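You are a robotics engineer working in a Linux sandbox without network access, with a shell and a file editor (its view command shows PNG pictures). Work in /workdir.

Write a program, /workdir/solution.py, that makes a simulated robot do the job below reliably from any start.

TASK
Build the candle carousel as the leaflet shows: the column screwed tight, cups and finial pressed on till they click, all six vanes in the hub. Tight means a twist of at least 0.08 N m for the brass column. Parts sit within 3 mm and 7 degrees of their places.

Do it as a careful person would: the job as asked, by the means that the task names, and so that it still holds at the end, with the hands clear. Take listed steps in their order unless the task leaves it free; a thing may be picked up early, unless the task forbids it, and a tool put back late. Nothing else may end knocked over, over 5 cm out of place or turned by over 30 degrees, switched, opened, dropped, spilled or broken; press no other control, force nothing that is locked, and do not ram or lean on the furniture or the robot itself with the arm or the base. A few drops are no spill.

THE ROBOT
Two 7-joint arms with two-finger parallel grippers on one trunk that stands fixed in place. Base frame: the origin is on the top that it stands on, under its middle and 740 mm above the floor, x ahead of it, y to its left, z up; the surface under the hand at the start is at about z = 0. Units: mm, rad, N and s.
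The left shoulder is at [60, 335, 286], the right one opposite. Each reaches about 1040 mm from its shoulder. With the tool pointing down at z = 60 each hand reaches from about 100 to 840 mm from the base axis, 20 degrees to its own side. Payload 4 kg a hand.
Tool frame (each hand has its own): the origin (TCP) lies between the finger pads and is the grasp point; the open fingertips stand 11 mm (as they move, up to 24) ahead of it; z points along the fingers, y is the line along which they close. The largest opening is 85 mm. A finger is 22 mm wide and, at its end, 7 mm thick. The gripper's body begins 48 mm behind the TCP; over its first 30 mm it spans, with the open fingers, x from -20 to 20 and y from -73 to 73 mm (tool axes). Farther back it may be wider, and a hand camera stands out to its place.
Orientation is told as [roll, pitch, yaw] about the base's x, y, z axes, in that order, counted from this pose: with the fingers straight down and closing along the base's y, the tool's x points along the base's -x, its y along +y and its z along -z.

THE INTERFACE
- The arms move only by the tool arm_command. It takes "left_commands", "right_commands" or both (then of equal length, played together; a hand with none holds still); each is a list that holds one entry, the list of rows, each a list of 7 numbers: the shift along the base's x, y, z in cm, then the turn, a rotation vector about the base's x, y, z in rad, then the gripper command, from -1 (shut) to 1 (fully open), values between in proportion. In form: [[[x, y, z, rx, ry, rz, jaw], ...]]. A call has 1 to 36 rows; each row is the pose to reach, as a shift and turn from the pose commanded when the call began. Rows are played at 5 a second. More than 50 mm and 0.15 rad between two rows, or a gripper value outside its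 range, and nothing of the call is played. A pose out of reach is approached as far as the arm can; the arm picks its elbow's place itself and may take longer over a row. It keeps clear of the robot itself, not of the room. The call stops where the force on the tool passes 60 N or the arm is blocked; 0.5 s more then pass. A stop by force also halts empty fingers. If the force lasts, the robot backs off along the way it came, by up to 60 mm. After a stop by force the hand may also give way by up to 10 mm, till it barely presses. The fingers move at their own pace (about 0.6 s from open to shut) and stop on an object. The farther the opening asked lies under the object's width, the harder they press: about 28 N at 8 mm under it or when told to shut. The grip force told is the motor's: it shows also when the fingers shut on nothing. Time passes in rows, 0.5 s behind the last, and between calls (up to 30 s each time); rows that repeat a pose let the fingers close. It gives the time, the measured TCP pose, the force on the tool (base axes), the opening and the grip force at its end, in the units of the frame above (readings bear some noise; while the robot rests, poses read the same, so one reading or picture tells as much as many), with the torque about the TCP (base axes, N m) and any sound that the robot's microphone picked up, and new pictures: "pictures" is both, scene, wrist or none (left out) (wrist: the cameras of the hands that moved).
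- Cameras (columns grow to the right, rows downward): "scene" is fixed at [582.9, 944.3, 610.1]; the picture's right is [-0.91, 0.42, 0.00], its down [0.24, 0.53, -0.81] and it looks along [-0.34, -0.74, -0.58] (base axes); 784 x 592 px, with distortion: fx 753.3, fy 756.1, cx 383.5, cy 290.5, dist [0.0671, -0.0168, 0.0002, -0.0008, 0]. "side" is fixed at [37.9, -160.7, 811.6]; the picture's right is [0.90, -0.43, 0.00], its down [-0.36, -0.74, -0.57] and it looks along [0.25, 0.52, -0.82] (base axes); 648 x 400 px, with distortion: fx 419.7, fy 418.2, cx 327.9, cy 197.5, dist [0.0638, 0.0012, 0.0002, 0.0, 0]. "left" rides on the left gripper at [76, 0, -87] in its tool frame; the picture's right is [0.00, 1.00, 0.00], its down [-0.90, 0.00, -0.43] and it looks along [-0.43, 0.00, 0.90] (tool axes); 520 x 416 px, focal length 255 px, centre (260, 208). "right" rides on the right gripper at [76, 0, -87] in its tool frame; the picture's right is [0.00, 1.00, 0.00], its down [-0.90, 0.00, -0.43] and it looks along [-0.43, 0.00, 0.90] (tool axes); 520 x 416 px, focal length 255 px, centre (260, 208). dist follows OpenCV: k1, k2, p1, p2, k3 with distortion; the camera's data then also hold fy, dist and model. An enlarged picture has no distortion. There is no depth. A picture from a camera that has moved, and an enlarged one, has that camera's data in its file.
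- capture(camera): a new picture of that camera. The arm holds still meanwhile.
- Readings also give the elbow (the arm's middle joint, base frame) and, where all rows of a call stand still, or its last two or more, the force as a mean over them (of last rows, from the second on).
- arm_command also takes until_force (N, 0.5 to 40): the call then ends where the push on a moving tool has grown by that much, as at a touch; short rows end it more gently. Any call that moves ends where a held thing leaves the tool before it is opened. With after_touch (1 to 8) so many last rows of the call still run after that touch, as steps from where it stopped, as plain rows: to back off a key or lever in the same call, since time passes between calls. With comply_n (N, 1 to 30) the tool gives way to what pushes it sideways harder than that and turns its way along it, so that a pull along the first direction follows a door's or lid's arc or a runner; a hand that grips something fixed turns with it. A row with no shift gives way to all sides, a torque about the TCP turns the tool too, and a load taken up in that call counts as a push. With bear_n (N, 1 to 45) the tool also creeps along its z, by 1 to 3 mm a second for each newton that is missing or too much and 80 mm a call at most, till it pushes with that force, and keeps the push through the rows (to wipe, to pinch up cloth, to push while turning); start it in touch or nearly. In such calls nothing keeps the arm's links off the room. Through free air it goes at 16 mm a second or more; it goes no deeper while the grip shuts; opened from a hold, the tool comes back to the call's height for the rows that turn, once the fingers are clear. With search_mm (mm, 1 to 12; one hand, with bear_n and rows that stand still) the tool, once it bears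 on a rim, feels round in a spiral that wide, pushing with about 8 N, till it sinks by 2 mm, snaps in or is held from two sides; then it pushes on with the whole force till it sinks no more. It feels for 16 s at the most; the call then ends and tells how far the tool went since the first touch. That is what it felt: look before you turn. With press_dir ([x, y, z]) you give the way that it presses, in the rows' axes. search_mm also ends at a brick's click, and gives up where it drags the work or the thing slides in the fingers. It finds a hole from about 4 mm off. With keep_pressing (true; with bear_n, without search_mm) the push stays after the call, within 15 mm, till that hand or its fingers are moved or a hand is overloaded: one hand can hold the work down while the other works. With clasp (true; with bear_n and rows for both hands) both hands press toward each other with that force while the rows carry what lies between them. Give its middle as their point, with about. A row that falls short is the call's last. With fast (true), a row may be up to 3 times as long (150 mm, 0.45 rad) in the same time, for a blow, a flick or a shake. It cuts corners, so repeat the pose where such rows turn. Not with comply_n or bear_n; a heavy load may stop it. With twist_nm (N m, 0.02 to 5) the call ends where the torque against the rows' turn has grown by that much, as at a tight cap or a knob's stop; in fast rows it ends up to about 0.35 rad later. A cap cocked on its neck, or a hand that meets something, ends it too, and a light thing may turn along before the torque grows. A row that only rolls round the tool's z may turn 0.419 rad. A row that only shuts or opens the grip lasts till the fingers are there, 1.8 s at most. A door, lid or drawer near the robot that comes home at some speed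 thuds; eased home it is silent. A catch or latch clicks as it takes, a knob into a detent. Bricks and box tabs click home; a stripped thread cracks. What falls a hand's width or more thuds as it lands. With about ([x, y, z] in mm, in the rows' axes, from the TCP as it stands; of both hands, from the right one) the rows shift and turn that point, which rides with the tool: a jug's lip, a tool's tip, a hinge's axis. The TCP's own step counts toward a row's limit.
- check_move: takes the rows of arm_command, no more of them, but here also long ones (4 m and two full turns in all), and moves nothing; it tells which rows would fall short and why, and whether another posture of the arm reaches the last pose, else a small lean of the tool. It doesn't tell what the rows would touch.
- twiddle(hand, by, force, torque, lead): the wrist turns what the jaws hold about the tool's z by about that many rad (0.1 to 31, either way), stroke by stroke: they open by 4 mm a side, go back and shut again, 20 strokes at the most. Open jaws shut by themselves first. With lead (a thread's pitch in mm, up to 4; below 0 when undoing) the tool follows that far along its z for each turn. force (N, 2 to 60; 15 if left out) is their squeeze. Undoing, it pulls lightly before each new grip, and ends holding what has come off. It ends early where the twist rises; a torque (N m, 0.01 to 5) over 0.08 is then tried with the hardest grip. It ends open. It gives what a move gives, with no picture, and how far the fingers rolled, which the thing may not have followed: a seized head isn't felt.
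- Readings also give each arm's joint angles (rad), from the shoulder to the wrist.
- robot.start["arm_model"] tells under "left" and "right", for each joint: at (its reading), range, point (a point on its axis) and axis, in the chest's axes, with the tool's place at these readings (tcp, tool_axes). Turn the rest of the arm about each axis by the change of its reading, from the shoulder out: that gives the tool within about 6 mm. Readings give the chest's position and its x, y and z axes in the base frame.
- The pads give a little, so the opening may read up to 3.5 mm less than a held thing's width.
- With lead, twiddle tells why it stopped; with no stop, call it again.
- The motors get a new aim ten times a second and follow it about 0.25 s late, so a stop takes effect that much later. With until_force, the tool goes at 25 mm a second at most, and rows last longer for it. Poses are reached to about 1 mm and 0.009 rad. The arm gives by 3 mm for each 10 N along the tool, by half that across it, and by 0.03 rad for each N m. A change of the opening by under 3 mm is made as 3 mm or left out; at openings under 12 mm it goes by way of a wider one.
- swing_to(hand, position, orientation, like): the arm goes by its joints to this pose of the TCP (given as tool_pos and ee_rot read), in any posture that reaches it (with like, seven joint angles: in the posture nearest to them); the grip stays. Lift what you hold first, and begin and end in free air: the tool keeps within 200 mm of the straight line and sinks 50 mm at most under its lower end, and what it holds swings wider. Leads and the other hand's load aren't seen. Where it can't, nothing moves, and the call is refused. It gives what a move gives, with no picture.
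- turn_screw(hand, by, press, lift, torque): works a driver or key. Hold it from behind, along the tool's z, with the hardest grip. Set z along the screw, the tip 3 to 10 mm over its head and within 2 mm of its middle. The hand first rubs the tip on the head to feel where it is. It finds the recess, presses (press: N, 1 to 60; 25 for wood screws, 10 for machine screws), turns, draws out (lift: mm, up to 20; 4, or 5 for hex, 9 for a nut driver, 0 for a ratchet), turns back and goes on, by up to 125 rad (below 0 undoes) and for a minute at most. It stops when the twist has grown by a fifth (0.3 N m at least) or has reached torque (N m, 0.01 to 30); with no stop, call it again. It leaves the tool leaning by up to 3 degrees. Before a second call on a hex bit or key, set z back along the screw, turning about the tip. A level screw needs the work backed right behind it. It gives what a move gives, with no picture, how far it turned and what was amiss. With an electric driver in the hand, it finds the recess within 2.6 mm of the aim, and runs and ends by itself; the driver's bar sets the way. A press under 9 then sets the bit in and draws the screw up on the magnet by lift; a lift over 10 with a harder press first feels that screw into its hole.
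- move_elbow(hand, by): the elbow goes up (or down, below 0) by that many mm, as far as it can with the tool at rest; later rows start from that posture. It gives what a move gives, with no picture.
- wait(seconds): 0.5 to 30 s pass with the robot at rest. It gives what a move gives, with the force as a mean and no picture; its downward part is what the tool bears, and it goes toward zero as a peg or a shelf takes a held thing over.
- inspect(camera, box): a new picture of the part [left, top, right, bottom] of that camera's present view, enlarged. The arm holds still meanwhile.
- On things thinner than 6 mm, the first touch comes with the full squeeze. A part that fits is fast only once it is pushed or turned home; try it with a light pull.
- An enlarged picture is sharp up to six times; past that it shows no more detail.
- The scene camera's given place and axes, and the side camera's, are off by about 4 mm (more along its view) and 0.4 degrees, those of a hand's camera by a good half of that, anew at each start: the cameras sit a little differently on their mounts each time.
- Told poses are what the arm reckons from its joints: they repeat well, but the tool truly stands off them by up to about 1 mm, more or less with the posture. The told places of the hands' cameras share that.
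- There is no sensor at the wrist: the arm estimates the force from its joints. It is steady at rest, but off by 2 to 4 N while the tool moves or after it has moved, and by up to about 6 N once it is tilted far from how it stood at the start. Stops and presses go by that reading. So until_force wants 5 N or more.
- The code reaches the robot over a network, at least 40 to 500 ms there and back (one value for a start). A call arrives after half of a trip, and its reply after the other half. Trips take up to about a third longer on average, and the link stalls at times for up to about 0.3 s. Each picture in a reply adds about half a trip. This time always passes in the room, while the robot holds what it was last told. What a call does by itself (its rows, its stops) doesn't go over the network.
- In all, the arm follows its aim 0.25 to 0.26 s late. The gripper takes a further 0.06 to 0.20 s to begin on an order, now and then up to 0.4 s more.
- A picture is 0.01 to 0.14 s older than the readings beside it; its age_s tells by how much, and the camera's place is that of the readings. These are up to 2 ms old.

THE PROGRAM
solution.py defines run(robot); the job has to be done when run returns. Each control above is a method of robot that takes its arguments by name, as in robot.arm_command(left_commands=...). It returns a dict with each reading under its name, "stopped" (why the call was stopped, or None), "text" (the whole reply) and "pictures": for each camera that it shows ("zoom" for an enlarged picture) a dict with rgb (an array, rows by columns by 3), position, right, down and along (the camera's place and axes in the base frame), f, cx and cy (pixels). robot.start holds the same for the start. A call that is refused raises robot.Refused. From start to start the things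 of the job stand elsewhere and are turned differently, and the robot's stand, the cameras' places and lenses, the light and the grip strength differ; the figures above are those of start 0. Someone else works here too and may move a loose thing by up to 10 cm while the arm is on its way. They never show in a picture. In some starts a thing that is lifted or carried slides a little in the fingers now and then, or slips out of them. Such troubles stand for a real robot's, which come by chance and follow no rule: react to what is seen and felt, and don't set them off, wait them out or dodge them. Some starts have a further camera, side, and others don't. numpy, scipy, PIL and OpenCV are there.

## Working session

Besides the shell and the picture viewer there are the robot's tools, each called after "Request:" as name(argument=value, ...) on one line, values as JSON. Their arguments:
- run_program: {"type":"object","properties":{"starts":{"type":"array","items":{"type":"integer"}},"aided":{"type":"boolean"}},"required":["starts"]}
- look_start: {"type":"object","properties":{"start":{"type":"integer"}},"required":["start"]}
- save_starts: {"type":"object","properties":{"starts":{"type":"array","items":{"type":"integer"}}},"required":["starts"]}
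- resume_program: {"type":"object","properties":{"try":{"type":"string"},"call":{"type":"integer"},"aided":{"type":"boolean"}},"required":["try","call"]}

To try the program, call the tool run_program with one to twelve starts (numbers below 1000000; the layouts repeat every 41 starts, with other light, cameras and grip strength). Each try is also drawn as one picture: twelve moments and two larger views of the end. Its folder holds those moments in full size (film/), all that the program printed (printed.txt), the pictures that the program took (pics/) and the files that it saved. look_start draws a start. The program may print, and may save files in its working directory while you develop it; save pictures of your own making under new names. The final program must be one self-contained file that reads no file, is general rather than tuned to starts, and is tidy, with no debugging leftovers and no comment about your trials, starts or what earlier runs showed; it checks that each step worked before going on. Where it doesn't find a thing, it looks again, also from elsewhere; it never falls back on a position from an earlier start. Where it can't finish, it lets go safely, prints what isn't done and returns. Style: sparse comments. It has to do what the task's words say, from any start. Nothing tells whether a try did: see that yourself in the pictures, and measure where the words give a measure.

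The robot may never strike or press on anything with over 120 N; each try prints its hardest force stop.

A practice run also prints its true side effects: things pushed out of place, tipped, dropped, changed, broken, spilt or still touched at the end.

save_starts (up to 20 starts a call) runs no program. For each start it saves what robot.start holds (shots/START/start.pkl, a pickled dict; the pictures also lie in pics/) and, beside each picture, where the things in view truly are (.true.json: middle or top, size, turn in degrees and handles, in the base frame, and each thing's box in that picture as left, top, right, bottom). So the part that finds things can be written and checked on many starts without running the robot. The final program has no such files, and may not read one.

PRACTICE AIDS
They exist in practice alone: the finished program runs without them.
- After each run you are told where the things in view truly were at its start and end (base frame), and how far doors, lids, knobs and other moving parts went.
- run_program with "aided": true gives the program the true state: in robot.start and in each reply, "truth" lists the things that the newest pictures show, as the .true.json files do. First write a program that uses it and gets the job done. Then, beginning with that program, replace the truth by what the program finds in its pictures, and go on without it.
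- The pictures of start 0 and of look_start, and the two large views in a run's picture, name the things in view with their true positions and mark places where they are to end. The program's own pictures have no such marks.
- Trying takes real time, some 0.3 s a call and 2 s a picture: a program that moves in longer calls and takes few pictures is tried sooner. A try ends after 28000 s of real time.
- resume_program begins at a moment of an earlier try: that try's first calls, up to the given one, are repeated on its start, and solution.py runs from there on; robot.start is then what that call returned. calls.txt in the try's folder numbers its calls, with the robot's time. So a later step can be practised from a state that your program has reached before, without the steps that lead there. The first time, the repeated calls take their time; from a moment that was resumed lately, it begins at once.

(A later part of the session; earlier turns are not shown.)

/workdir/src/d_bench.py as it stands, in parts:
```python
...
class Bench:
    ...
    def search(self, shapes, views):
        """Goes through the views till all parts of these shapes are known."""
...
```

View /workdir/tmp/m.png

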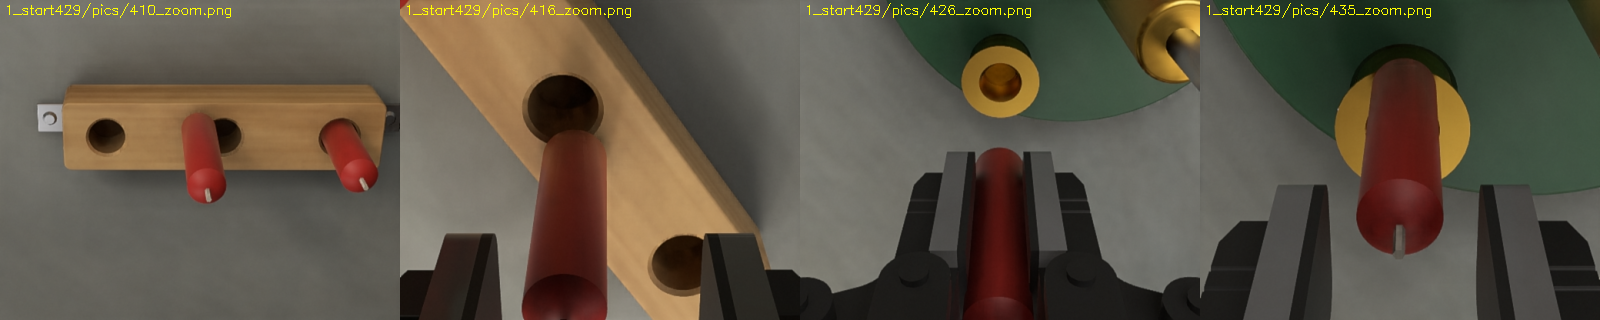

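```bash
cd /workdir && python - <<'EOF'
import pickle,glob,re,collections,numpy as np
log,st=pickle.load(open(f'/workdir/runs/031_start425/record.pkl','rb'));last=None
for i,(n,kw,r) in enumerate(log):
    if isinstance(r,str): continue
    for t in r.get('truth') or []:
        m=t.get('centre')
        if 'cup' in t['name'] and m and abs(m[0]-320)<20 and abs(m[1]-302)<20 and (list(m),t['tilt'])!=last: print(i,m,t['tilt'],t['yaw'],t['foot_top_z'],end='; ');last=(list(m),t['tilt'])
print()
S=collections.defaultdict(list)
for f in glob.glob('runs/02[679]_start*/log.txt')+glob.glob('runs/03[01]_start*/log.txt'):
    held=None;host=0
    for l in open(f):
        m=re.search(r'load (\w+) ([\d.]+)',l)
        if m: held=m[1];S['load '+held].append(float(m[2]));continue
        if 'MISHAP' in l: held=None
        m=re.search(r'confirm (\w+) ([\d.]+)',l)
        if m and m[1]==held: S[held].append(float(m[2]));held=None
for k,v in sorted(S.items()): v=np.sort(v);print(k,len(v),v[:7],np.median(v))
EOF
F='check_move\|advance\|move_elbow\|feel off\|view '; grep -v "$F" runs/031_start425/log.txt | grep -A12 "DROP candle" | cut -c1-150;  grep -v "$F" runs/031_start433/log.txt | grep "SHOVE\|STRAY\|DROP\|MISHAP\|stopped\|confirm base" | tail -42 | cut -c1-130 | uniq -f2 | head -34
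```

```text
169 [320.0, 303.0, 77.0] 0 84.0 [65.0, 90.0]; 172 [322.0, 304.0, 77.0] 0 84.0 [65.0, 89.0]; 173 [322.0, 303.0, 35.0] 1 84.0 [23.0, 47.0]; 174 [322.0, 303.0, 35.0] 0 84.0 [23.0, 47.0]; 175 [322.0, 304.0, 28.0] 0 84.0 [16.0, 41.0]; 186 [323.0, 306.0, 27.0] 0 83.0 [15.0, 39.0]; 187 [322.0, 304.0, 27.0] 0 84.0 [15.0, 39.0]; 211 [322.0, 303.0, 27.0] 0 84.0 [15.0, 39.0]; 310 [323.0, 304.0, 27.0] 0 84.0 [15.0, 39.0]; 527 [320.0, 301.0, 28.0] 0 87.0 [16.0, 40.0]; 769 [320.0, 302.0, 28.0] 0 87.0 [16.0, 40.0]; 
candle 134 [0.54 0.77 0.78 0.81 0.81 0.81 0.81] 0.84
column 43 [0.59 0.6  0.67 0.67 0.67 0.68 0.68] 0.7
cup 134 [0.82 0.83 0.83 0.84 0.84 0.85 0.85] 0.87
finial 45 [0.74 0.75 0.77 0.78 0.78 0.79 0.79] 0.81
hub 45 [0.64 0.67 0.68 0.75 0.78 0.78 0.79] 0.83
load candle 141 [0.53 0.59 0.6  0.6  0.6  0.61 0.62] 0.68
load column 44 [0.54 0.56 0.57 0.58 0.59 0.59 0.6 ] 0.62
load cup 144 [0.51 0.61 0.63 0.64 0.64 0.64 0.64] 0.74
load finial 52 [0.61 0.62 0.63 0.63 0.64 0.65 0.65] 0.69
load hub 50 [0.56 0.67 0.7  0.7  0.73 0.73 0.73] 0.77
load vane 288 [0.29 0.33 0.37 0.38 0.39 0.4  0.4 ] 0.59
vane 259 [0.41 0.42 0.42 0.44 0.44 0.45 0.47] 0.7
[238 424s] DROP candle at [391.2 237.2 124.5]
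[239 429s] MISHAP the candle slipped out of the fingers
[255 437s]   STRAY candle 0.72 bottom 2.3 up [ 0.8 -0.6 -0. ] at [440.7 247.4   8.9] err [-0.3  0.4  1.9] tilt 90.3/90 yaw -33/146.0
[257 437s] PICK left candle [553.8 421.1   5. ] tilt 0 lean 0 yaw -170
[261 448s]   confirm candle 0.82 at [555.3 421.1  36. ] err [ 0.3  0.1 -0. ] tilt 0.0/0 yaw 0/-135.0
[276 467s]   confirm base 0.81 at [329.7 247.5  15. ] err [-0.3 -0.5  0. ] tilt 0.0/0 yaw -22/-112.0
[277 467s]   load candle 0.68 moved [-0.8  0.1 -0.1] at [382.7 227.2 104.1] err [ 0.7  0.2 -0.9] tilt 0.5/0 yaw 118/-17.0 op 13.0
[277 467s]   confirm cup 0.87 at [381.8 226.7  27. ] err [-0.2 -0.3 -0. ] tilt 0.0/0 yaw -2/-154.0
[287 481s]   confirm candle 0.81 at [380.9 226.9  54.3] err [-0.1 -0.1  0.3] tilt 0.2/0 yaw 118/-17.0
[289 481s] PICK left candle [585.4 453.    5. ] tilt 0 lean 0 yaw -170
[293 486s]   confirm candle 0.82 at [586.8 452.9  36. ] err [-0.2 -0.1 -0. ] tilt 0.0/0 yaw 0/-135.0
[305 502s]   confirm base 0.81 at [330. 248.  15.] err [-0. -0.  0.] tilt 0.0/0 yaw -22/-112.0
[306 502s]   load candle 0.67 moved [-0.9 -0.3  0.1] at [322.4 303.9 104.6] err [ 0.4 -0.1 -0.4] tilt 1.5/0 yaw -61/164.0 op 13.0
[838 1272s]   STRAY vane 0.60 bottom 1.6 up [-0.1  0.6 -0.8] at [374.  148.9  14.5] err [-0.   0.9  2.5] tilt 140.3/140 yaw -155/-
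[838 1272s] SHOVE vane
[859 1335s]   confirm base 0.54 at [323.5 255.3  15. ] err [ 1.5 -0.7  0. ] tilt 0.0/0 yaw -16/-106.0
[874 1342s]   STRAY vane 0.26 bottom 6.5 up [ 0.   0.4 -0.9] at [385.7 157.6  21.5] err [3.7 3.6 8.5] tilt 157.0/143 yaw -158/-157
[894 1366s]   STRAY vane 0.55 bottom 1.9 up [-0.1  0.6 -0.8] at [381.9 154.4  14.8] err [-0.1  0.4  1.8] tilt 143.5/143 yaw -156/-
[894 1366s] SHOVE vane
[911 1419s]   confirm base 0.55 at [322.  256.8  15. ] err [0.  0.8 0. ] tilt 0.0/0 yaw -16/-106.0
[925 1425s]   STRAY vane 0.51 bottom 0.5 up [-0.   0.5 -0.8] at [374.4 145.7  13.9] err [-0.6  0.7  0.9] tilt 148.2/149 yaw -155/-
[925 1425s] SHOVE vane
[946 1488s]   confirm base 0.55 at [324.  255.1  15. ] err [ 2.  -0.9  0. ] tilt 0.0/0 yaw -16/-106.0
[961 1495s]   STRAY vane 0.23 bottom 4.7 up [ 0.   0.4 -0.9] at [384.6 152.3  20.3] err [4.6 3.3 7.3] tilt 159.3/145 yaw -156/-155
[980 1523s]   STRAY vane 0.50 bottom 0.4 up [-0.1  0.6 -0.8] at [379.2 149.7  13.5] err [-0.8  0.7  0.5] tilt 145.4/145 yaw -155/-
[980 1523s] SHOVE vane
[1000 1597s]   confirm base 0.53 at [324.4 255.   15. ] err [ 2.4 -1.   0. ] tilt 0.0/0 yaw -16/-106.0
[1015 1604s]   STRAY vane 0.29 bottom 4.4 up [-0.   0.3 -0.9] at [389.2 157.1  18.8] err [0.2 1.1 5.8] tilt 159.6/145 yaw -154/-15
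[1034 1630s]   STRAY vane 0.58 bottom 1.1 up [-0.1  0.6 -0.8] at [388.  157.   14.1] err [-1.   1.   1.1] tilt 144.5/145 yaw -156/
[1034 1630s] SHOVE vane
[1053 1682s] MISHAP the base is not where it was
[1067 1694s]   confirm base 0.53 at [280.6 213.3  15. ] err [-1.4 -1.7  0. ] tilt 0.0/0 yaw -42/-132.0
[1071 1698s]   confirm base 0.44 at [284.  213.9  15. ] err [ 2.  -1.1  0. ] tilt 0.0/0 yaw -42/-132.0
[1099 1715s]   STRAY vane 0.52 bottom 1.2 up [-0.1  0.4 -0.9] at [392.9 161.5  15.1] err [-1.1  0.5  1.1] tilt 153.0/153 yaw -156/
[1099 1715s] SHOVE vane
[1115 1764s]   confirm base 0.61 at [283.5 213.6  15. ] err [ 1.5 -1.4  0. ] tilt 0.0/0 yaw -43/-132.0
[1134 1777s]   STRAY vane 0.52 bottom 1.3 up [-0.   0.6 -0.8] at [384.2 151.1  14.5] err [-0.8  0.1  1.5] tilt 145.8/149 yaw -155/
[1134 1777s] SHOVE vane
[1150 1828s]   confirm base 0.60 at [283.6 213.8  15. ] err [ 1.6 -1.2  0. ] tilt 0.0/0 yaw -42/-132.0
[1168 1839s]   STRAY vane 0.57 bottom -0.5 up [ 0.   0.6 -0.8] at [381.8 147.1  14. ] err [-0.2  0.1  0. ] tilt 146.2/149 yaw -154
[1168 1839s] SHOVE vane
[1186 1893s]   confirm base 0.57 at [283.9 213.5  15. ] err [ 1.9 -1.5  0. ] tilt 0.0/0 yaw -43/-132.0
[1204 1904s]   STRAY vane 0.51 bottom 1.4 up [ 0.   0.6 -0.8] at [376.7 141.3  14.8] err [-0.3  0.3  0.8] tilt 146.3/149 yaw -154/
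[1204 1904s] SHOVE vane
[1204 1904s] MISHAP no hand can take the vane
[1204 1904s] SHOVE vane
[1204 1904s] MISHAP no hand can take the vane
```

```bash
cd /workdir; wc -l src/*.py; grep -n "def verify" -A40 src/d_bench.py src/e_job.py | head -120
```

```text
  287 src/a_shapes.py
  340 src/b_sight.py
  229 src/c_arm.py
  318 src/d_bench.py
  785 src/e_job.py
 1959 total
src/e_job.py:673:    def verify(self, arm, part, seat):
src/e_job.py-674-        picture = arm.look(part.corners())
src/e_job.py-675-        sag = 1.5 if part.shape is VANE else .3
src/e_job.py-676-        seen = self.confirm(picture, part, .4, spread=(2, 2, 0, 0, 0, 0), sigma=(1, 1, sag, .03, .03, .03))
src/e_job.py-677-        if not seen or norm((seat - part.pose)[:3, 3]) > 3.5:
src/e_job.py-678-            raise Mishap(f'the {part.shape.name} is not in its seat', self.unseat(part))
src/e_job.py-679-        if part.shape is not VANE:
src/e_job.py-680-            part.move_to(nearest_alike(part.shape, seat, part.pose))
src/e_job.py-681-
src/e_job.py-682-    # ------------------------------------------------------------ making fast
src/e_job.py-683-
src/e_job.py-684-    def stance(self, part, grip, arms, leans, opening):
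src/e_job.py-685-        """An arm and its pose, relative to the part, to work on a fitted part."""
src/e_job.py-686-        clearance = self.room(but=[part, self.base])
src/e_job.py-687-        for lean, arm in product(leans, sorted(arms, key=self.parked)):
src/e_job.py-688-            tools = [part.pose @ grasp(grip, spin, lean) for spin in SPINS]
src/e_job.py-689-            marks = np.array([arm.mark(tool, opening, clearance, 30) for tool in tools])
src/e_job.py-690-            turning = np.array([abs(arm.roll(tool) - arm.roll(arm.pose)) for tool in tools])
src/e_job.py-691-            if marks.max() > 0:
src/e_job.py-692-                return arm, grasp(grip, SPINS[np.argmax(marks - turning * (marks > 3) / 2)], lean)
src/e_job.py-693-        raise Mishap(f'no hand can get at the {part.shape.name}')
src/e_job.py-694-
src/e_job.py-695-    def press(self, part):
src/e_job.py-696-        opening = 14 if part.shape is CUP else 0
src/e_job.py-697-        on_top = Grip((0, 0, part.shape.high[2]), pad_tip(opening), 0)
src/e_job.py-698-        arm, relative = self.stance(part, on_top, self.arms, LEANS[:5], opening)
src/e_job.py-699-        self.travel(arm, shift(z=14) @ part.pose @ relative, opening)
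src/e_job.py-700-        over = shift(z=2) @ part.pose @ relative
src/e_job.py-701-        arm.settle(over)
src/e_job.py-702-        arm.sounds = ''
src/e_job.py-703-        for force in (19, 25, 31, 37):
src/e_job.py-704-            arm.play([arm.pose] * 6, bear_n=force, press_dir=[0, 0, -1])
src/e_job.py-705-            if 'snap' in arm.sounds or 'click' in arm.sounds:
src/e_job.py-706-                self.fast.append(part)
src/e_job.py-707-                part.move_to(part.pose @ shift(z=-1))
src/e_job.py-708-                break
src/e_job.py-709-        arm.move(shift(z=20) @ over)
src/e_job.py-710-        if part not in self.fast:
src/e_job.py-711-            raise Mishap(f'the {part.shape.name} did not click', self.unseat(part))
src/e_job.py-712-
src/e_job.py-713-    def tighten(self, column):
```

```bash
cd /workdir; grep -n "def push_lines" -A110 src/*.py | cut -d- -f2- | head -190
```

```text
src/e_job.py:270:    def push_lines(self, part):
271-        """Ways to push the part toward free room: direction, aim, stroke, and the hand's height and attitude."""
272-        skin, homeward, options = part.skin(), unit(self.base.middle + OPEN_TABLE - part.middle), []
273-        for way in ring(1, 0, 16):
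274-            rooms = [min(thing.gap(skin + far * way) for thing in self.things([part])) for far in (0, 10, 25, 45, 60)]
275-            if min(rooms) > min(rooms[0], 2) - 1.5:
276-                across, merit = np.cross(UP, way), np.mean(rooms[2:]) + 4 * way @ homeward
277-                aside = max(0, abs((skin - part.middle) @ across).max() - 16)
278-                options += [(merit - abs(side) / 6 + self.chance.uniform(0, 8), way, part.middle + side * across)
279-                            for side in {0, -aside, aside}]
280-        options.sort(key=lambda option: -option[0])
281-        for (_, way, aim), level, lean, spin in product(options, (1.5, 22, 26), (0, -22, 22, -45, 45), SPINS[::9]):
282-            yield way, aim, 60, level, turn(z=spin) @ turn(y=lean * DEG)
283-        # A part that is hemmed in may still be nudged with the hand held askew.
284-        for _, way, aim in options * 150:
285-            x, y, lean, spin, roll = self.chance.uniform((-20, -20, .4, 0, 0), (20, 20, .95, 2 * np.pi, 2 * np.pi))
286-            yield way, aim + (x, y, 0), 30, 1.5, turn(z=spin) @ turn(y=lean) @ turn(z=roll)
287-
288-    def pushes(self, part):
289-        """Arms, and poses between which their shut fingertips push the part."""
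290-        clearance, skin = self.room(but=[part]), part.skin()
291-        for way, aim, length, level, attitude in self.push_lines(part):
292-            tool = shift(*aim) @ turn(z=bearing(way)) @ attitude @ FINGERS_DOWN @ shift(z=-20)
293-            tool = shift(z=level - Thing(hand(0), tool).bottom()) @ tool
294-            line = [shift(*-back * way) @ tool for back in range(90, -10, -3)]
295-            arms = [arm for arm in self.arms if arm.reaches(tool)]
296-            gaps = np.array([Thing(hand(0), pose).gap(skin) for pose in line] if arms else [0])
297-            for arm in arms if gaps[0] > 3 and gaps.min() < -3 else ():
298-                stroke = [shift(*far * way) @ line[np.argmax(gaps <= 3) - 1] for far in np.linspace(0, length, 4)]
299-                if all(arm.mark(pose, 0, clearance, 0) > -.5 for pose in stroke):
300-                    yield arm, stroke[0], stroke[-1]
301-
302-    def shove(self, part):
303-        fresh = (push for push in self.pushes(part) if all(norm(push[1] - start) > 8 for start in self.pushed_from))
304-        for arm, first, last in islice(fresh, 20):
305-            for away in shift(z=45), shift(*-45 * first[:3, 2]):
306-                if self.route(arm, away @ first, 0, [first, last]):
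307-                    self.pushed_from.append(first)
308-                    self.travel(arm, away @ first, 0)
309-                    if not arm.feel(first, 7, 3):
310-                        arm.feel(last, 9, 3)
311-                    arm.move(away @ arm.pose, step=10)
312-                    self.loose.remove(part)
313-                    self.hint = part.middle + (last - first)[:3, 3]
314-                    return True
315-
316-    # ------------------------------------------------------------ from hand to hand
317-
318-    def rescue(self, vane):
319-        """Takes up a fallen vane, if it can be so that the other hand gets at its stem; tells with which arm."""
320-        def cost(take):
321-            handy = any(second_grasps(take.load, take.grip.width))
322-            return 20 * (not handy) + 6 * abs(np.arccos(-take.load.pose[2, 2]) - 1.6) + effort(take)
323-
324-        for take in sorted(self.takes(vane), key=cost)[:40]:
325-            if self.gets_to(take.arm, vane, take.tool, take.grip.width + 12):
326-                self.take_up(vane, take)
327-                return take.arm
328-
329-    def meetings(self, giver, goals, hosts):
330-        """Poses for the hand with the vane, each with the other hand's grasp and the goal that it then reaches."""
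331-        taker, options = self.other(giver), []
332-        clearance, there = self.room(), self.room(but=hosts)
333-        for relative, lean, gap in second_grasps(giver.load, giver.opening):
334-            second = giver.load.pose @ relative
335-            choices = [k for k, goal in enumerate(goals) if taker.mark(goal @ relative, 12, there) > 0]
336-            if not choices:
337-                continue
338-            level = turn(*between(unit(UP + second[:3, 2]), -UP))
339-            for x, y, z, yaw in product((250, 320, 390), (80, 160, 240), (220, 290, 360), SPINS[::2]):
340-                tool = shift(x, y, z) @ turn(z=yaw) @ level
341-                if giver.reaches(tool) and taker.reaches(tool @ second):
342-                    cost = giver.strain(tool) + taker.strain(tool @ second) + z / 200 + abs(lean) - min(gap, 6) / 3
343-                    options.append((cost, tool, relative, choices[0]))
344-        for _, tool, relative, choice in sorted(options, key=lambda option: option[0]):
345-            vane = giver.held(tool)[0]
346-            if (clearance(vane) > 15 and giver.mark(tool, 24, clearance, 60) > 9
347-                    and taker.mark(vane.pose @ relative, 20, clearance, 60) > 9):
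348-                yield tool, relative, choice
349-
350-    def meet(self, giver, goals, hosts):
351-        """Brings the hands together; tells the other hand's grasp and the goal chosen."""
352-        taker = self.other(giver)
353-        for _ in range(2):
354-            for tool, relative, choice in islice(self.meetings(giver, goals, hosts), 0, 60, 4):
355-                if self.route(giver, tool, giver.opening):
356-                    self.travel(giver, tool)
357-                    vane = giver.held()[0]
358-                    if self.gets_to(taker, vane, vane.pose @ relative, 18):
359-                        self.travel(taker, backed(vane.pose @ relative, vane), 18)
360-                        return relative, choice
361-            self.park(giver)
362-        raise Mishap('the hands could not meet')
363-
364-    def measure_between(self, giver, taker):
365-        """Finds with both cameras how the vane lies in the giving hand."""
366-        held, pads = giver.held()[0], giver.pose @ shift(z=19)
367-        own, facing = [arm.look(held.corners(), 20) for arm in (giver, taker)]
368-        own.cover.pop()
369-        facing.cover += own.cover
370-        fits = []
371-        for x, z, a, b in self.chance.normal(0, np.linspace(0, (5, 4, .12, .3), 80)):
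372-            vane = Thing(VANE, pads @ shift(x, 0, z) @ turn(a, b) @ inv(pads) @ held.pose)
373-            vane = refine([own], vane, (), (2, 2, 2, .1, .1, .1), reaches=(3, 2, 1.4, 1, .7))
374-            seen = measure(facing, vane, (), (6, 6, 0, 0, 0, 0), (2, 2, 1, .03, .03, .03), facing.axes)
375-            fits.append((*seen, agreement(own, vane)))
376-        pose, *agree = max(fits, key=lambda fit: fit[1] + fit[2])
377-        if min(agree) < .38:
378-            raise Mishap('the vane lies askew in the fingers')
379-        giver.load.pose = inv(giver.pose) @ pose
380-
```

```bash
cd /workdir; sed -n 1,270p src/e_job.py
```

```text
# ---------------------------------------------------------------- taking parts up and setting them down

# where the pads meet a part, how far ahead of the TCP that is, the part's width there, and across what on a vane
Grip = namedtuple('Grip', 'contact depth width across', defaults=[None])
GRIPS = {COLUMN: Grip((0, 0, 98), 12, 14), CUP: Grip((0, 0, 23.6), 10, 28), CANDLE: Grip((0, 0, 40), 11, 13),
         HUB: Grip((0, 0, 13), 12, 56), FINIAL: Grip((0, 0, 9), 18, 20), VANE: Grip((7.5, 0, 25), 18.7, 4)}
BY_COLUMN = Grip((0, 0, 118), 12, 14)

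FALLEN_GRIPS = {COLUMN: [Grip((0, 0, z), 12, 14) for z in (50, 35, 70, 90)],
                CUP: [GRIPS[CUP], Grip((0, 0, 7), 18, 22)], CANDLE: [Grip((0, 0, z), 12, 13) for z in (30, 45, 10)],
                HUB: [GRIPS[HUB]], FINIAL: [Grip((0, 0, 10), 18, 20)],
                VANE: [Grip((0, 0, 3.5), 17.5, 11, (1, 0, 0)), Grip((35, 0, 24.5), 14, 15, (0, 0, 1)),
                       Grip((35, 0, 24.5), 19, 15, (0, 0, 1)), Grip((62, 0, 25.2), 19, 2, (0, -.5, .866)),
                       Grip((17, 0, 24.5), 18, 15, (0, 0, 1)), Grip((12, 0, 24.5), 19, 4, (0, 1, 0))]}
# from how far off upright a part still tips onto its foot
TIPPING = {BASE: 3 * DEG, COLUMN: 3 * DEG, CUP: 15 * DEG, CANDLE: 3 * DEG, HUB: 55 * DEG, FINIAL: 15 * DEG}

OPEN_TABLE = (90, 160, 0)  # from the base toward where the loose parts stood

Plan = namedtuple('Plan', 'score arm grasp choice goal')
Take = namedtuple('Take', 'arm grip tool load lean room')
SPINS = np.arange(36) * 10 * DEG
LEANS = np.array([0, -10, 10, -20, 20, -30, 30]) * DEG


def grasp(grip, spin, lean):
    """The tool's pose in the frame of the part."""
    return tool_pose(grip.contact, spin, lean) @ shift(z=-grip.depth)


def closings(grip, part):
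    """The yaws and slopes of the lines along which the fingers may close on a fallen part."""
    if grip.across is None:
        return [(bearing(part.pose[:3, 2]) + spin, 0) for spin in SPINS[::3 if abs(part.pose[2, 2]) > .98 else 18]]
    across = part.pose[:3, :3] @ grip.across
    lines = [(bearing(line) - np.pi / 2, np.arcsin(line[2])) for line in (across, -across)]
    return [(yaw, 0) for yaw, slope in lines if abs(slope) < .35] + [line for line in lines if .1 < abs(line[1]) < .8]


def low_grasp(grip, part, yaw, slope, lean):
    """The tool's pose at a lying part, with the pads' low corners just above what it lies on."""
    contact, tip = apply(part.pose, grip.contact), pad_tip(grip.width)
    height = (contact[2] - part.bottom() - 1.2 - abs(np.sin(slope)) * (grip.width / 2 + 13)) / np.cos(slope)
    sin, cos = abs(np.sin(lean)) + 1e-6, np.cos(lean)
    deep = min(tip - grip.depth, height / (sin + cos))
    aside = max(0, 11 - (height - deep * cos) / sin)
    if deep > .5:
        hold = tool_pose((0, 0, 0), 0, lean) @ shift(np.sign(lean) * aside, 0, deep - tip)
        return shift(*contact) @ turn(z=yaw) @ turn(x=slope) @ hold


def lowered(load, opening, yaw, lean):
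    """The tool's pose at which its load or its fingers come down on the table, the load over the origin."""
    tool = tool_pose((0, 0, 0), yaw, lean)
    part = Thing(load.shape, tool @ load.pose)
    return shift(*-part.middle[:2], -min(part.bottom(), Thing(hand(round(opening)), tool).bottom() - 1.5)) @ tool


def second_grasps(vane, opening):
    """The usual grasps that a hand which holds the vane leaves free, with their leans and the gaps."""
    giving = Thing(hand(round(opening + 9)), np.eye(4))
    for spin, lean in product((0, np.pi), LEANS[:5]):
        relative = grasp(GRIPS[VANE], spin, lean)
        gap = min(giving.gap(Thing(hand(18), vane.pose @ relative @ shift(z=-back)).skin()) for back in (0, 20))
        if gap > 1.5:
            yield relative, lean, gap


def effort(take):
    """What speaks against that way to take up a fallen part."""
    rank = FALLEN_GRIPS[take.load.shape].index(take.grip)
    return rank + 3 * slant(take.tool) ** 2 + take.arm.strain(take.tool) - min(take.room, 5)


def righting_lean(load):
    """The lean of the hand at which its load stands upright."""
    return np.arctan2(load.pose[0, 2], -load.pose[2, 2])


def put_leans(load):
    """The leans of the hand that stand its load up and that lay it flat; None for one that is too much."""
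    need = righting_lean(load)
    stand = np.sign(need) * min(abs(need), max(45 * DEG, abs(need) - TIPPING[load.shape]))
    flat = wrap(need + np.pi / 2, np.pi)
    return [lean if abs(lean) < 56 * DEG else None for lean in (stand, flat)]


def alike(shape):
    """The turns about its axis that leave a part as it is."""
    return np.arange(0, 2 * np.pi - .01, shape.period or SPINS[1])


def nearest_alike(shape, seat, pose):
    spin = bearing((inv(seat) @ pose)[:3, 0])
    return seat @ turn(z=spin - (wrap(spin, shape.period) if shape.period else 0))


class Handler(Bench):
    def __init__(self, robot):
        super().__init__(robot)
        self.pushed_from = []

    def plans(self, part, grip, goals, hosts=()):
        """Arms, grasps of the part and its poses at a goal; little lean and much room come first."""
        holders = [holder for holder in self.racks if holder.gap(part.skin()) < -5]
        here, there = (self.room(but=[*near, *part.family()]) for near in (holders, hosts))
        spins = (18, 0) if part.shape is VANE else range(36)
        twists = [0] if part is self.base else np.round(alike(part.shape) / SPINS[1]).astype(int)
        usual, pool = self.right if part.shape is VANE else self.left, []
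        for lean, arm in product(LEANS, self.arms):
            tools = {s: part.pose @ grasp(grip, SPINS[s], lean) for s in spins}
            takes = {s: arm.mark(tool, grip.width + 16, here) for s, tool in tools.items() if slant(tool) < 45 * DEG}
            for choice, goal in enumerate(goals):
                put = lru_cache(None)(lambda s: arm.mark(goal @ grasp(grip, SPINS[s], lean), grip.width + 8, there))
                pairs = [(sorted([takes[s], put((s + k) % 36)]), s, k) for s in takes if takes[s] > 0 for k in twists]
                pairs = [(low + .1 * high, s, k) for (low, high), s, k in pairs if low > 0]
                if pairs:
                    room, spin, twist = max(pairs)
                    score = room - 8 * abs(lean) - .5 * choice - 3 * (arm is not usual)
                    pool.append(Plan(score, arm, grasp(grip, SPINS[spin], lean), choice, goal @ turn(z=SPINS[twist])))
            pool.sort(key=lambda plan: plan.score)
            while arm is self.arms[-1] and pool and (pool[-1].score > 1 or lean == LEANS[-1]):
                yield pool.pop()

    def plan(self, part, grip, goals, hosts=()):
        """The best plan whose two ends the arm can get to, or None."""
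        tried = {}

        def open_way(arm, pose, tool):
            key = arm, tool.tobytes()
            if key not in tried and len(tried) < 14:
                tried[key] = self.gets_to(arm, Thing(part.shape, pose), tool, grip.width + 8, part.family())
            return tried.get(key)

        return next((plan for plan in self.plans(part, grip, goals, hosts)
                     if all(open_way(plan.arm, pose, pose @ plan.grasp) for pose in (part.pose, plan.goal))), None)

    def gets_to(self, arm, part, tool, opening, but=()):
        return self.route(arm, backed(tool, part), opening, [tool], but) is not None

    def reach_for(self, arm, part, relative, opening):
        """Brings the open fingers round the part."""
        self.travel(arm, backed(part.pose @ relative, part), opening)
        before = part.pose
        self.check(arm, part)
        self.close_in(arm, part, nearest_alike(part.shape, part.pose, before) @ relative)

    def close_in(self, arm, part, tool):
        arm.settle(backed(tool, part))
        if arm.feel(tool, 10):
            arm.move(backed(tool, part))
            raise Mishap(f'something is in the way to the {part.shape.name}', part.middle)
        arm.settle(tool)

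    def seize(self, arm, part, width):
        opening = arm.asked
        arm.grip(0)
        if not (1 if part.shape is VANE else width - 4.5) < arm.opening < width + 3:
            arm.grip(opening)
            arm.move(backed(arm.pose, part))
            raise Mishap(f'the fingers did not get the {part.shape.name}', part.middle)
        arm.hold(part)

    def pick(self, arm, part, relative, grip, slack=16):
        self.reach_for(arm, part, relative, grip.width + slack)
        if Thing(fingers(round(grip.width)), arm.pose).bottom() < 2.5:
            arm.feel(shift(z=-3.5) @ arm.pose, 5, .7)
            arm.move(shift(z=.8 + pad_tip(grip.width) - pad_tip(arm.opening)) @ arm.pose)
        self.loose.remove(part)
        self.seize(arm, part, grip.width)
        arm.move(shift(z=4 if part is self.base else 20) @ arm.pose, step=10)

    def let_go(self, arm):
        """Opens the fingers and draws them back from what they held."""
        part = arm.held()[0]
        arm.grip(min(arm.opening + 9, 85))
        arm.move(backed(arm.pose, part), step=15)
        return part

    def set_down(self, arm, tool, height):
        self.travel(arm, shift(z=height) @ tool)
        arm.feel(shift(z=-.3) @ tool, 8, 1.5)
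        return self.let_go(arm)

    def takes(self, part):
        """The ways to take up a fallen part."""
        clearance, skin = self.room(but=[part]), part.skin()
        for grip, lean in product(FALLEN_GRIPS[part.shape], np.arange(-45, 53, 7.5) * DEG):
            for yaw, slope in closings(grip, part):
                tool = low_grasp(grip, part, yaw, slope, lean)
                if tool is None or slant(tool) > 54 * DEG:
                    continue
                load = Thing(part.shape, inv(tool) @ part.pose)
                if grip.width < 5:
                    # Shutting the fingers turns a broad face flat against them.
                    pivot, normal = apply(load.pose, grip.contact), load.pose[:3, :3] @ grip.across
                    square = between(normal, np.array([0, np.sign(normal[1]), 0]))
                    load.pose = shift(*pivot) @ turn(*square) @ shift(*-pivot) @ load.pose
                if (Thing(hand(round(grip.width + 12)), tool).gap(skin) < 0
                        or hand(round(grip.width + 3)).gap(load.skin()).min() < 0):
                    continue
                for arm in self.arms:
                    room = arm.mark(tool, grip.width + 12, clearance)
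                    if room > -1:
                        yield Take(arm, grip, tool, load, lean, room)

    def take_up(self, part, take):
        self.pick(take.arm, part, inv(part.pose) @ take.tool, take.grip, 12)
        take.arm.load = take.load

    def free_spot(self, arm, load, opening, lean, near, wanted=lambda part: True):
        """A pose of the hand, at that lean, that sets its load on a clear stretch of the table; or None."""
        clearance, options = self.room(), []
        spots = np.array(list(product(range(0, 700, 35), repeat=2)))
        spots = spots[((spots @ self.ground[:, :2].T + self.ground[:, 2]).max(1) < 0)
                      & (norm(spots - self.left.shoulder[:2], axis=1) > 170)]
        for spot, yaw in product(sorted(spots, key=lambda spot: norm(spot - near[:2])), SPINS[::3]):
            tool = shift(*spot) @ lowered(load, opening, yaw, lean)
            part = Thing(load.shape, tool @ load.pose)
            if arm.reaches(tool, 150 * DEG) and len(options) < 240 and (gap := clearance(part)) > 8:
                room = arm.mark(tool, opening + 9, clearance)
                if room > 3:
                    cramped = gap <= 20 or room <= 9 or not arm.reaches(tool, 130 * DEG)
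                    options.append(((cramped, len(options) % 5), tool, part))
        for _, tool, part in sorted(options, key=lambda option: option[0])[:30]:
            if wanted(part) and self.route(arm, shift(z=15) @ tool, opening + 9, [tool]):
                return tool

    def put_aside(self, arm):
        leans = [] if arm.load.shape is VANE else [lean for lean in put_leans(arm.load) if lean is not None]
        for lean in *leans, 0:
            tool = self.free_spot(arm, arm.load, arm.opening, lean, self.base.middle + OPEN_TABLE)
            if tool is not None:
                self.hint = self.set_down(arm, tool, 15).middle
                return
        raise Mishap(f'there is no free spot for the {arm.load.shape.name}')

    def relay(self, part, goals, hosts):
        """Stands a round part up, else lays it flat, else only moves it, to where a hand can go on with it."""
        def handy(put):
            if tilt(put.pose) > TIPPING[part.shape] + 8 * DEG:
                stages = 1 if abs(put.pose[2, 2]) < .35 else 2
                return any(lean is not None for take in self.takes(put) for lean in put_leans(take.load)[:stages])
            put = Thing(part.shape, shift(*put.pose[:2, 3]))
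            return any(plan.score > -2 for plan in self.plans(put, GRIPS[part.shape], goals, hosts))

        options, barred, patience = [], [], 12
        for take in self.takes(part):
            for stage, lean in enumerate([*put_leans(take.load), take.lean]):
                if lean is not None:
                    topple = abs(righting_lean(take.load) - lean) * (stage == 0)
                    drop = Thing(part.shape, lowered(take.load, take.grip.width, 0, lean) @ take.load.pose).bottom()
                    cost = 100 * stage + 6 * topple + .6 * drop + 3 * lean ** 2 + effort(take)
                    options.append((cost, take, lean))
        for _, take, lean in sorted(options, key=lambda option: option[0]):
            if any(take is other for other in barred) or not patience:
                continue
            if not self.gets_to(take.arm, part, take.tool, take.grip.width + 12):
                barred.append(take)
                continue
            patience -= 1
            spot = self.free_spot(take.arm, take.load, take.grip.width, lean, part.middle, handy)
            if spot is not None:
                self.take_up(part, take)
                self.hint = self.set_down(take.arm, spot, 15).middle
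                return True

    def push_lines(self, part):
```

```bash
cd /workdir; sed -n 500,682p src/e_job.py; sed -n 713,790p src/e_job.py
```

```text
            goal = nearest_alike(thing.shape, host.pose @ seat, thing.pose)
            if (abs(apply(goal, axis) - apply(thing.pose, axis)) < (4, 4, 7)).all():
                host.fitted.append(Thing(thing.shape, goal))
                return
        super().adopt(thing, eye)

    def look_over(self):
        """Finds how the hub has turned, and whether its vanes are still there."""
        hub, absent = next(part for part in self.base.family() if part.shape is HUB), []
        for arm, pose in islice(self.views_of(self.base.middle), 2):
            self.travel(arm, pose, 85)
            picture = arm.look(apply(self.base.pose, lathe((80, 0), (100, 180))))
            self.check(arm, self.base, picture)
            vanes, wood = [part for part in hub.fitted if part.shape is VANE], picture.colour('wood')

            def matches(angle):
                change = hub.pose @ turn(z=angle) @ inv(hub.pose)
                turned = [Thing(VANE, change @ vane.pose) for vane in vanes]
                return wood[picture.silhouette(turned) > 0].mean() - .03 * abs(angle)

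            hub.move_to(hub.pose @ turn(z=max(np.arange(-180, 180, 2) * DEG, key=matches)))
            before, absent = absent, [vane for vane in vanes if fill(picture, vane, self.screens(vane)) < .2]
            for vane in set(before) & set(absent):
                self.hint = self.unseat(vane)
            if not absent:
                break

    def unseat(self, part):
        next(host for host in self.base.family() if part in host.fitted).fitted.remove(part)
        return part.middle

    # ------------------------------------------------------------ fitting

    def install(self, shape):
        arm = next((arm for arm in self.arms if arm.load), None) or self.fetch(shape)
        if arm:
            seats = [self.target, *self.free_seats(shape)]
            host, seat = next((pair for pair in seats if self.lookout(arm, *pair) is not None), self.target)
            arm.misses += 1
            self.insert(arm, host, seat)
            part = self.let_go(arm)
            host.fitted.append(part)
            if shape is VANE and (part.pose - host.pose @ seat)[2, 3] > 3.5:
                part.move_to(host.pose @ seat)
                arm = self.push_home(part)
            self.verify(arm, part, host.pose @ seat)

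    def fetch(self, shape):
        """Takes up a loose part of that kind and chooses its seat; None if the part first had to be turned."""
        self.target = None
        if shape in (CUP, CANDLE, HUB) and self.margin(self.base.pose) < 0:
            self.shift_base()
        seats = self.free_seats(shape)
        host, seat = seats[0]
        parts = [part for part in self.loose if part.shape is shape]
        parts.sort(key=lambda part: apart(part.pose, host.pose))
        if not parts:
            raise Mishap(f'a {shape.name} is not in sight', self.base.middle)
        if shape is VANE:
            # The hemmed-in vanes go first, while they have the choice of slots; the hub is kept in balance.
            parts.sort(key=lambda part: min(apart(part.pose, post.pose) for post in self.fixtures))
            weight = sum(part.middle - host.middle for part in host.fitted)
            seats.sort(key=lambda pair: np.round((host.pose @ pair[1])[:2, 0] @ weight[:2] / 20))
        elif shape is HUB:
            away = bearing(host.pose[:3, 3] - self.right.shoulder)
            seats = [(host, seat @ turn(z=away + 30 * DEG - bearing(host.pose[:3, 0])))]
        else:
            seats = seats[:1]
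        goals = [host.pose @ seat for host, seat in seats]
        for part in parts:
            plan = self.plan(part, GRIPS[shape], goals, [host])
            if plan:
                self.pick(plan.arm, part, plan.grasp, GRIPS[shape])
                self.target = seats[plan.choice]
                return plan.arm
        for part in sorted(parts, key=lambda part: -tilt(part.pose)):
            if shape is VANE and (giver := self.rescue(part)):
                self.target = seats[self.hand_over(giver, goals, [host])]
                return self.other(giver)
            if shape is not VANE and self.relay(part, goals, [host]):
                return None
        if not any(map(self.shove, parts)):
            raise Mishap(f'no hand can take the {shape.name}')

    def lookout(self, arm, host, seat):
        """A pose near the seat from which the camera sees both it and the held part; None if there is no room."""
        shape, clearance = arm.load.shape, self.room(but=[host])
        fit, options = LEAFLET[shape], []
        for twist, side in product(alike(shape), (1, -1) if fit.lookout[1] else (1,)):
            tool = host.pose @ seat @ turn(z=twist) @ inv(arm.load.pose)
            offset = apply(turn(z=lean_and_yaw(tool)[1]), np.multiply(fit.lookout, (1, side, 1))) + fit.entry * UP
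            pose = shift(*offset) @ tool
            room = min(arm.mark(p, arm.opening + 9, clearance, 0, 0) for p in (tool, pose))
            awkward = .5 * abs(arm.roll(pose) - arm.roll(arm.pose)) + 2 * (not arm.reaches(shift(z=30) @ pose))
            options.append((room - awkward * (room > 3), pose))
        score, pose = max(options, key=lambda option: option[0])
        return pose if score > -1.5 else None

    def insert(self, arm, host, seat):
        shape, lookout = arm.load.shape, self.lookout(arm, host, seat)
        if lookout is None:
            raise Mishap(f'the hand has no room at the {host.shape.name}')
        self.travel(arm, lookout)
        self.check(arm, self.base)
        entry, before = LEAFLET[shape].entry, host.pose
        picture = arm.look(np.vstack([arm.held()[0].corners(), apply(host.pose @ seat, ring(15, entry))]), 12)
        self.measure_load(arm, picture)
        if host is not self.base:
            self.check(arm, host, picture)
        if shape is VANE and host.fitted[1:] and abs(bearing((inv(before) @ host.pose)[:3, 0])) > 8 * DEG:
            raise Mishap('the hub has turned', host.middle)
        goal = nearest_alike(shape, host.pose @ seat, arm.held()[0].pose)
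        tool, over = (goal @ shift(z=height) @ inv(arm.load.pose) for height in (-.3, entry + 3))
        high = shift(z=max(8, arm.pose[2, 3] - over[2, 3])) @ over
        arm.move(high, step=15)
        if not arm.feel(over, 10):
            around = apply(turn(z=lean_and_yaw(tool)[1]), ring(1.6, 0, 6)[[0, 3, 1, 4, 2, 5]])
            for offset in [(0, 0, 0), *around][:7 if arm.misses > 1 else 1]:
                arm.settle(shift(*offset) @ over)
                if self.sink(arm, shift(*offset) @ tool, entry) or self.has_caught(arm, host):
                    return
                arm.move(shift(*offset) @ over, step=10)
        arm.move(high, step=10)
        raise Mishap(f'the {shape.name} did not go in', host.middle if arm.misses > 1 else None)

    def sink(self, arm, tool, entry):
        """Lowers the held part into its seat, and wiggles it if it sticks on the way."""
        arm.feel(tool, 8, 1.5)
        short = arm.pose[2, 3] - tool[2, 3]
        if 2 < short < entry * .6:
            spiral = np.tile(ring(1, 0, 6), (4, 1)) - np.linspace(0, short * UP, 24)
            arm.play([shift(*point) @ arm.pose for point in spiral] + [tool], until_force=7)
            return arm.load.shape is VANE or arm.pose[2, 3] - tool[2, 3] < 3.5
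        return short < min(2.5, entry / 2)

    def has_caught(self, arm, host):
        """Lifts the held part a little. If the hub or the base comes along, the part is in, and goes down again."""
        low, carrier = arm.pose, host if host.shape is HUB else self.base
        arm.move(shift(z=10) @ low, step=5)
        picture = arm.look(carrier.corners())
        stays, rises = (measure(picture, Thing(carrier.shape, shift(z=z) @ carrier.pose), self.screens(carrier),
                                (4, 4, 0, 0, 0, 0), (4, 4, .5, .03, .03, .1))[1] for z in (0, 9.5))
        if rises > max(stays, .27):
            arm.feel(low, 8, 1.5)
            return True

    def push_home(self, vane):
        """Pushes down a vane that sticks part way in its slot; tells with which arm."""
        arm, relative = self.stance(vane, Grip((7, 0, 31), pad_tip(0), 0), self.arms, LEANS[:3], 0)
        tool = vane.pose @ relative
        self.travel(arm, shift(z=25) @ tool, 0)
        arm.feel(tool, 7, 1.5)
        arm.move(shift(z=25) @ tool)
        return arm

    def measure_load(self, arm, picture):
        """Finds how the part lies in the fingers, where it may have slid."""
        part, axes = arm.held()[0], arm.pose[:3, :3]
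        picture.cover.pop()
        fits = [(*measure(picture, part, (), (1, 1, 0, 0, 0, 0), (.5, .5, .5, .01, .01, .02), axes), 0)]
        for x, z, odds in (1, 0, .07), (0, 1, .07), (1, 1, .14):
            spread, sigma = (11 * x, 0, 15 * z, 0, .35, 0), (.5 + 2.5 * x, .5, .5 + 2.5 * z, .01, .2, .02)
            slid = nudge(part, (0, 0, z * (9 if part.shape in (COLUMN, CANDLE, HUB) else 0), 0, 0, 0), axes)
            fits.append((*measure(picture, slid, (), spread, sigma, axes), odds))
        pose, agrees, _ = max(fits, key=lambda fit: fit[1] - fit[2])
        sagged = part.shape is VANE and fill(picture, Thing(BLADE, pose)) < .55 * fill(picture, Thing(VANE, pose))
        if sagged:
            arm.load.pose, arm.misses = arm.load.pose @ shift(z=-10) @ turn(y=.5), 3
        if sagged or agrees < (.28 if part.shape is VANE else .36):
            raise Mishap(f'the {part.shape.name} lies askew in the fingers')
        arm.load.pose = inv(arm.pose) @ pose
        picture.cover += arm.held()

    def verify(self, arm, part, seat):
        picture = arm.look(part.corners())
        sag = 1.5 if part.shape is VANE else .3
        seen = self.confirm(picture, part, .4, spread=(2, 2, 0, 0, 0, 0), sigma=(1, 1, sag, .03, .03, .03))
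        if not seen or norm((seat - part.pose)[:3, 3]) > 3.5:
            raise Mishap(f'the {part.shape.name} is not in its seat', self.unseat(part))
        if part.shape is not VANE:
            part.move_to(nearest_alike(part.shape, seat, part.pose))

    # ------------------------------------------------------------ making fast
    def tighten(self, column):
        arm, relative = self.stance(column, GRIPS[COLUMN], [self.left], [0], 30)
        self.steady_base()
        try:
            self.reach_for(arm, column, relative, 30)
            for _ in range(4):
                reply = arm.note(self.robot.twiddle(hand=arm.side, by=31, lead=1, torque=.13))
                if reply['stopped']:
                    break
            if 'twist' in (reply['stopped'] or ''):
                column.move_to(self.base.pose @ shift(z=20))
                self.fast.append(column)
            arm.grip(30)
            arm.move(shift(z=70) @ arm.pose)
        finally:
            self.right.staying = False
            self.right.move(shift(z=25) @ self.right.pose, step=8)
            self.right.move(self.right.pose @ shift(z=-60), step=20)
        for arm in self.arms:
            self.park(arm)
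        if column not in self.fast:
            raise Mishap('the column is not tight')

    def steady_base(self):
        """The right hand bears on the base, leaning out from where the left one will turn."""
        arm, centre = self.right, self.base.pose[:3, 3]
        clearance = self.room(but=[self.base], extra=[Thing(TURNING_HAND, tool_pose(centre + 130 * UP, 0))])
        options = []
        for aside, lean, roll in product(range(-40, 41, 5), (32, 40, 46), (-35, 0, 35)):
            spot = centre + apply(turn(z=bearing(centre - arm.shoulder) + aside * DEG), (-62, 0, 24))
            tool = grasp(Grip(spot, pad_tip(0), 0), bearing(spot - arm.shoulder), -lean * DEG) @ turn(z=roll * DEG)
            if all(norm(spot - (self.base.pose @ socket)[:3, 3]) > 28 for socket in SOCKETS):
                room = arm.mark(tool, 0, clearance, 70)
                options.append((room - (abs(aside) + lean + abs(roll) / 2) / 50 * (room > 3), tool))
        score, tool = max(options, key=lambda option: option[0])
        if score < 0:
            raise Mishap('the right hand has no room at the base')
        self.travel(arm, tool @ shift(z=-70), 0)
        arm.move(shift(z=5) @ tool, step=20)
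        arm.feel(shift(z=-4) @ tool, 6, 1)
        arm.play([arm.pose] * 8, bear_n=15, keep_pressing=True, press_dir=[0, 0, -1])
        arm.staying = True

    # ------------------------------------------------------------ the base's place

    def margin(self, pose):
        """By how much the left hand reaches all sockets and the right one all slots."""
        reach = [self.left.slack(apply(pose @ socket, (0, 0, 34))) for socket in SOCKETS]
        return min(*reach, self.right.slack(apply(pose, (0, 0, 225))) - 26)

    def shift_base(self):
        base, clearance = self.base, self.room(self.base.family())
        places = [shift(x, y) @ turn(z=bearing(base.pose[:3, 0]) + spin * DEG)
                  for x, y, spin in product(range(280, 440, 8), range(200, 330, 8), range(-60, 60, 10))]

        def merit(pose):
            reach = self.margin(pose)
            room = clearance(Thing(BASE, pose)) - 5 if reach > -30 else 0
            return min(reach, room, 8) - apart(pose, base.pose) / 100

        goal = max(places, key=merit)
        if merit(goal) < self.margin(base.pose) + 4:
            return
        plan = self.plan(base, BY_COLUMN, [goal])
        if plan:
            self.pick(plan.arm, base, plan.grasp, BY_COLUMN)
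            base.move_to(on_table(self.set_down(plan.arm, plan.goal @ inv(plan.arm.load.pose), 4).pose))
            self.loose.append(base)
            self.check(plan.arm, base)


def run(robot):
    Job(robot).build()
```

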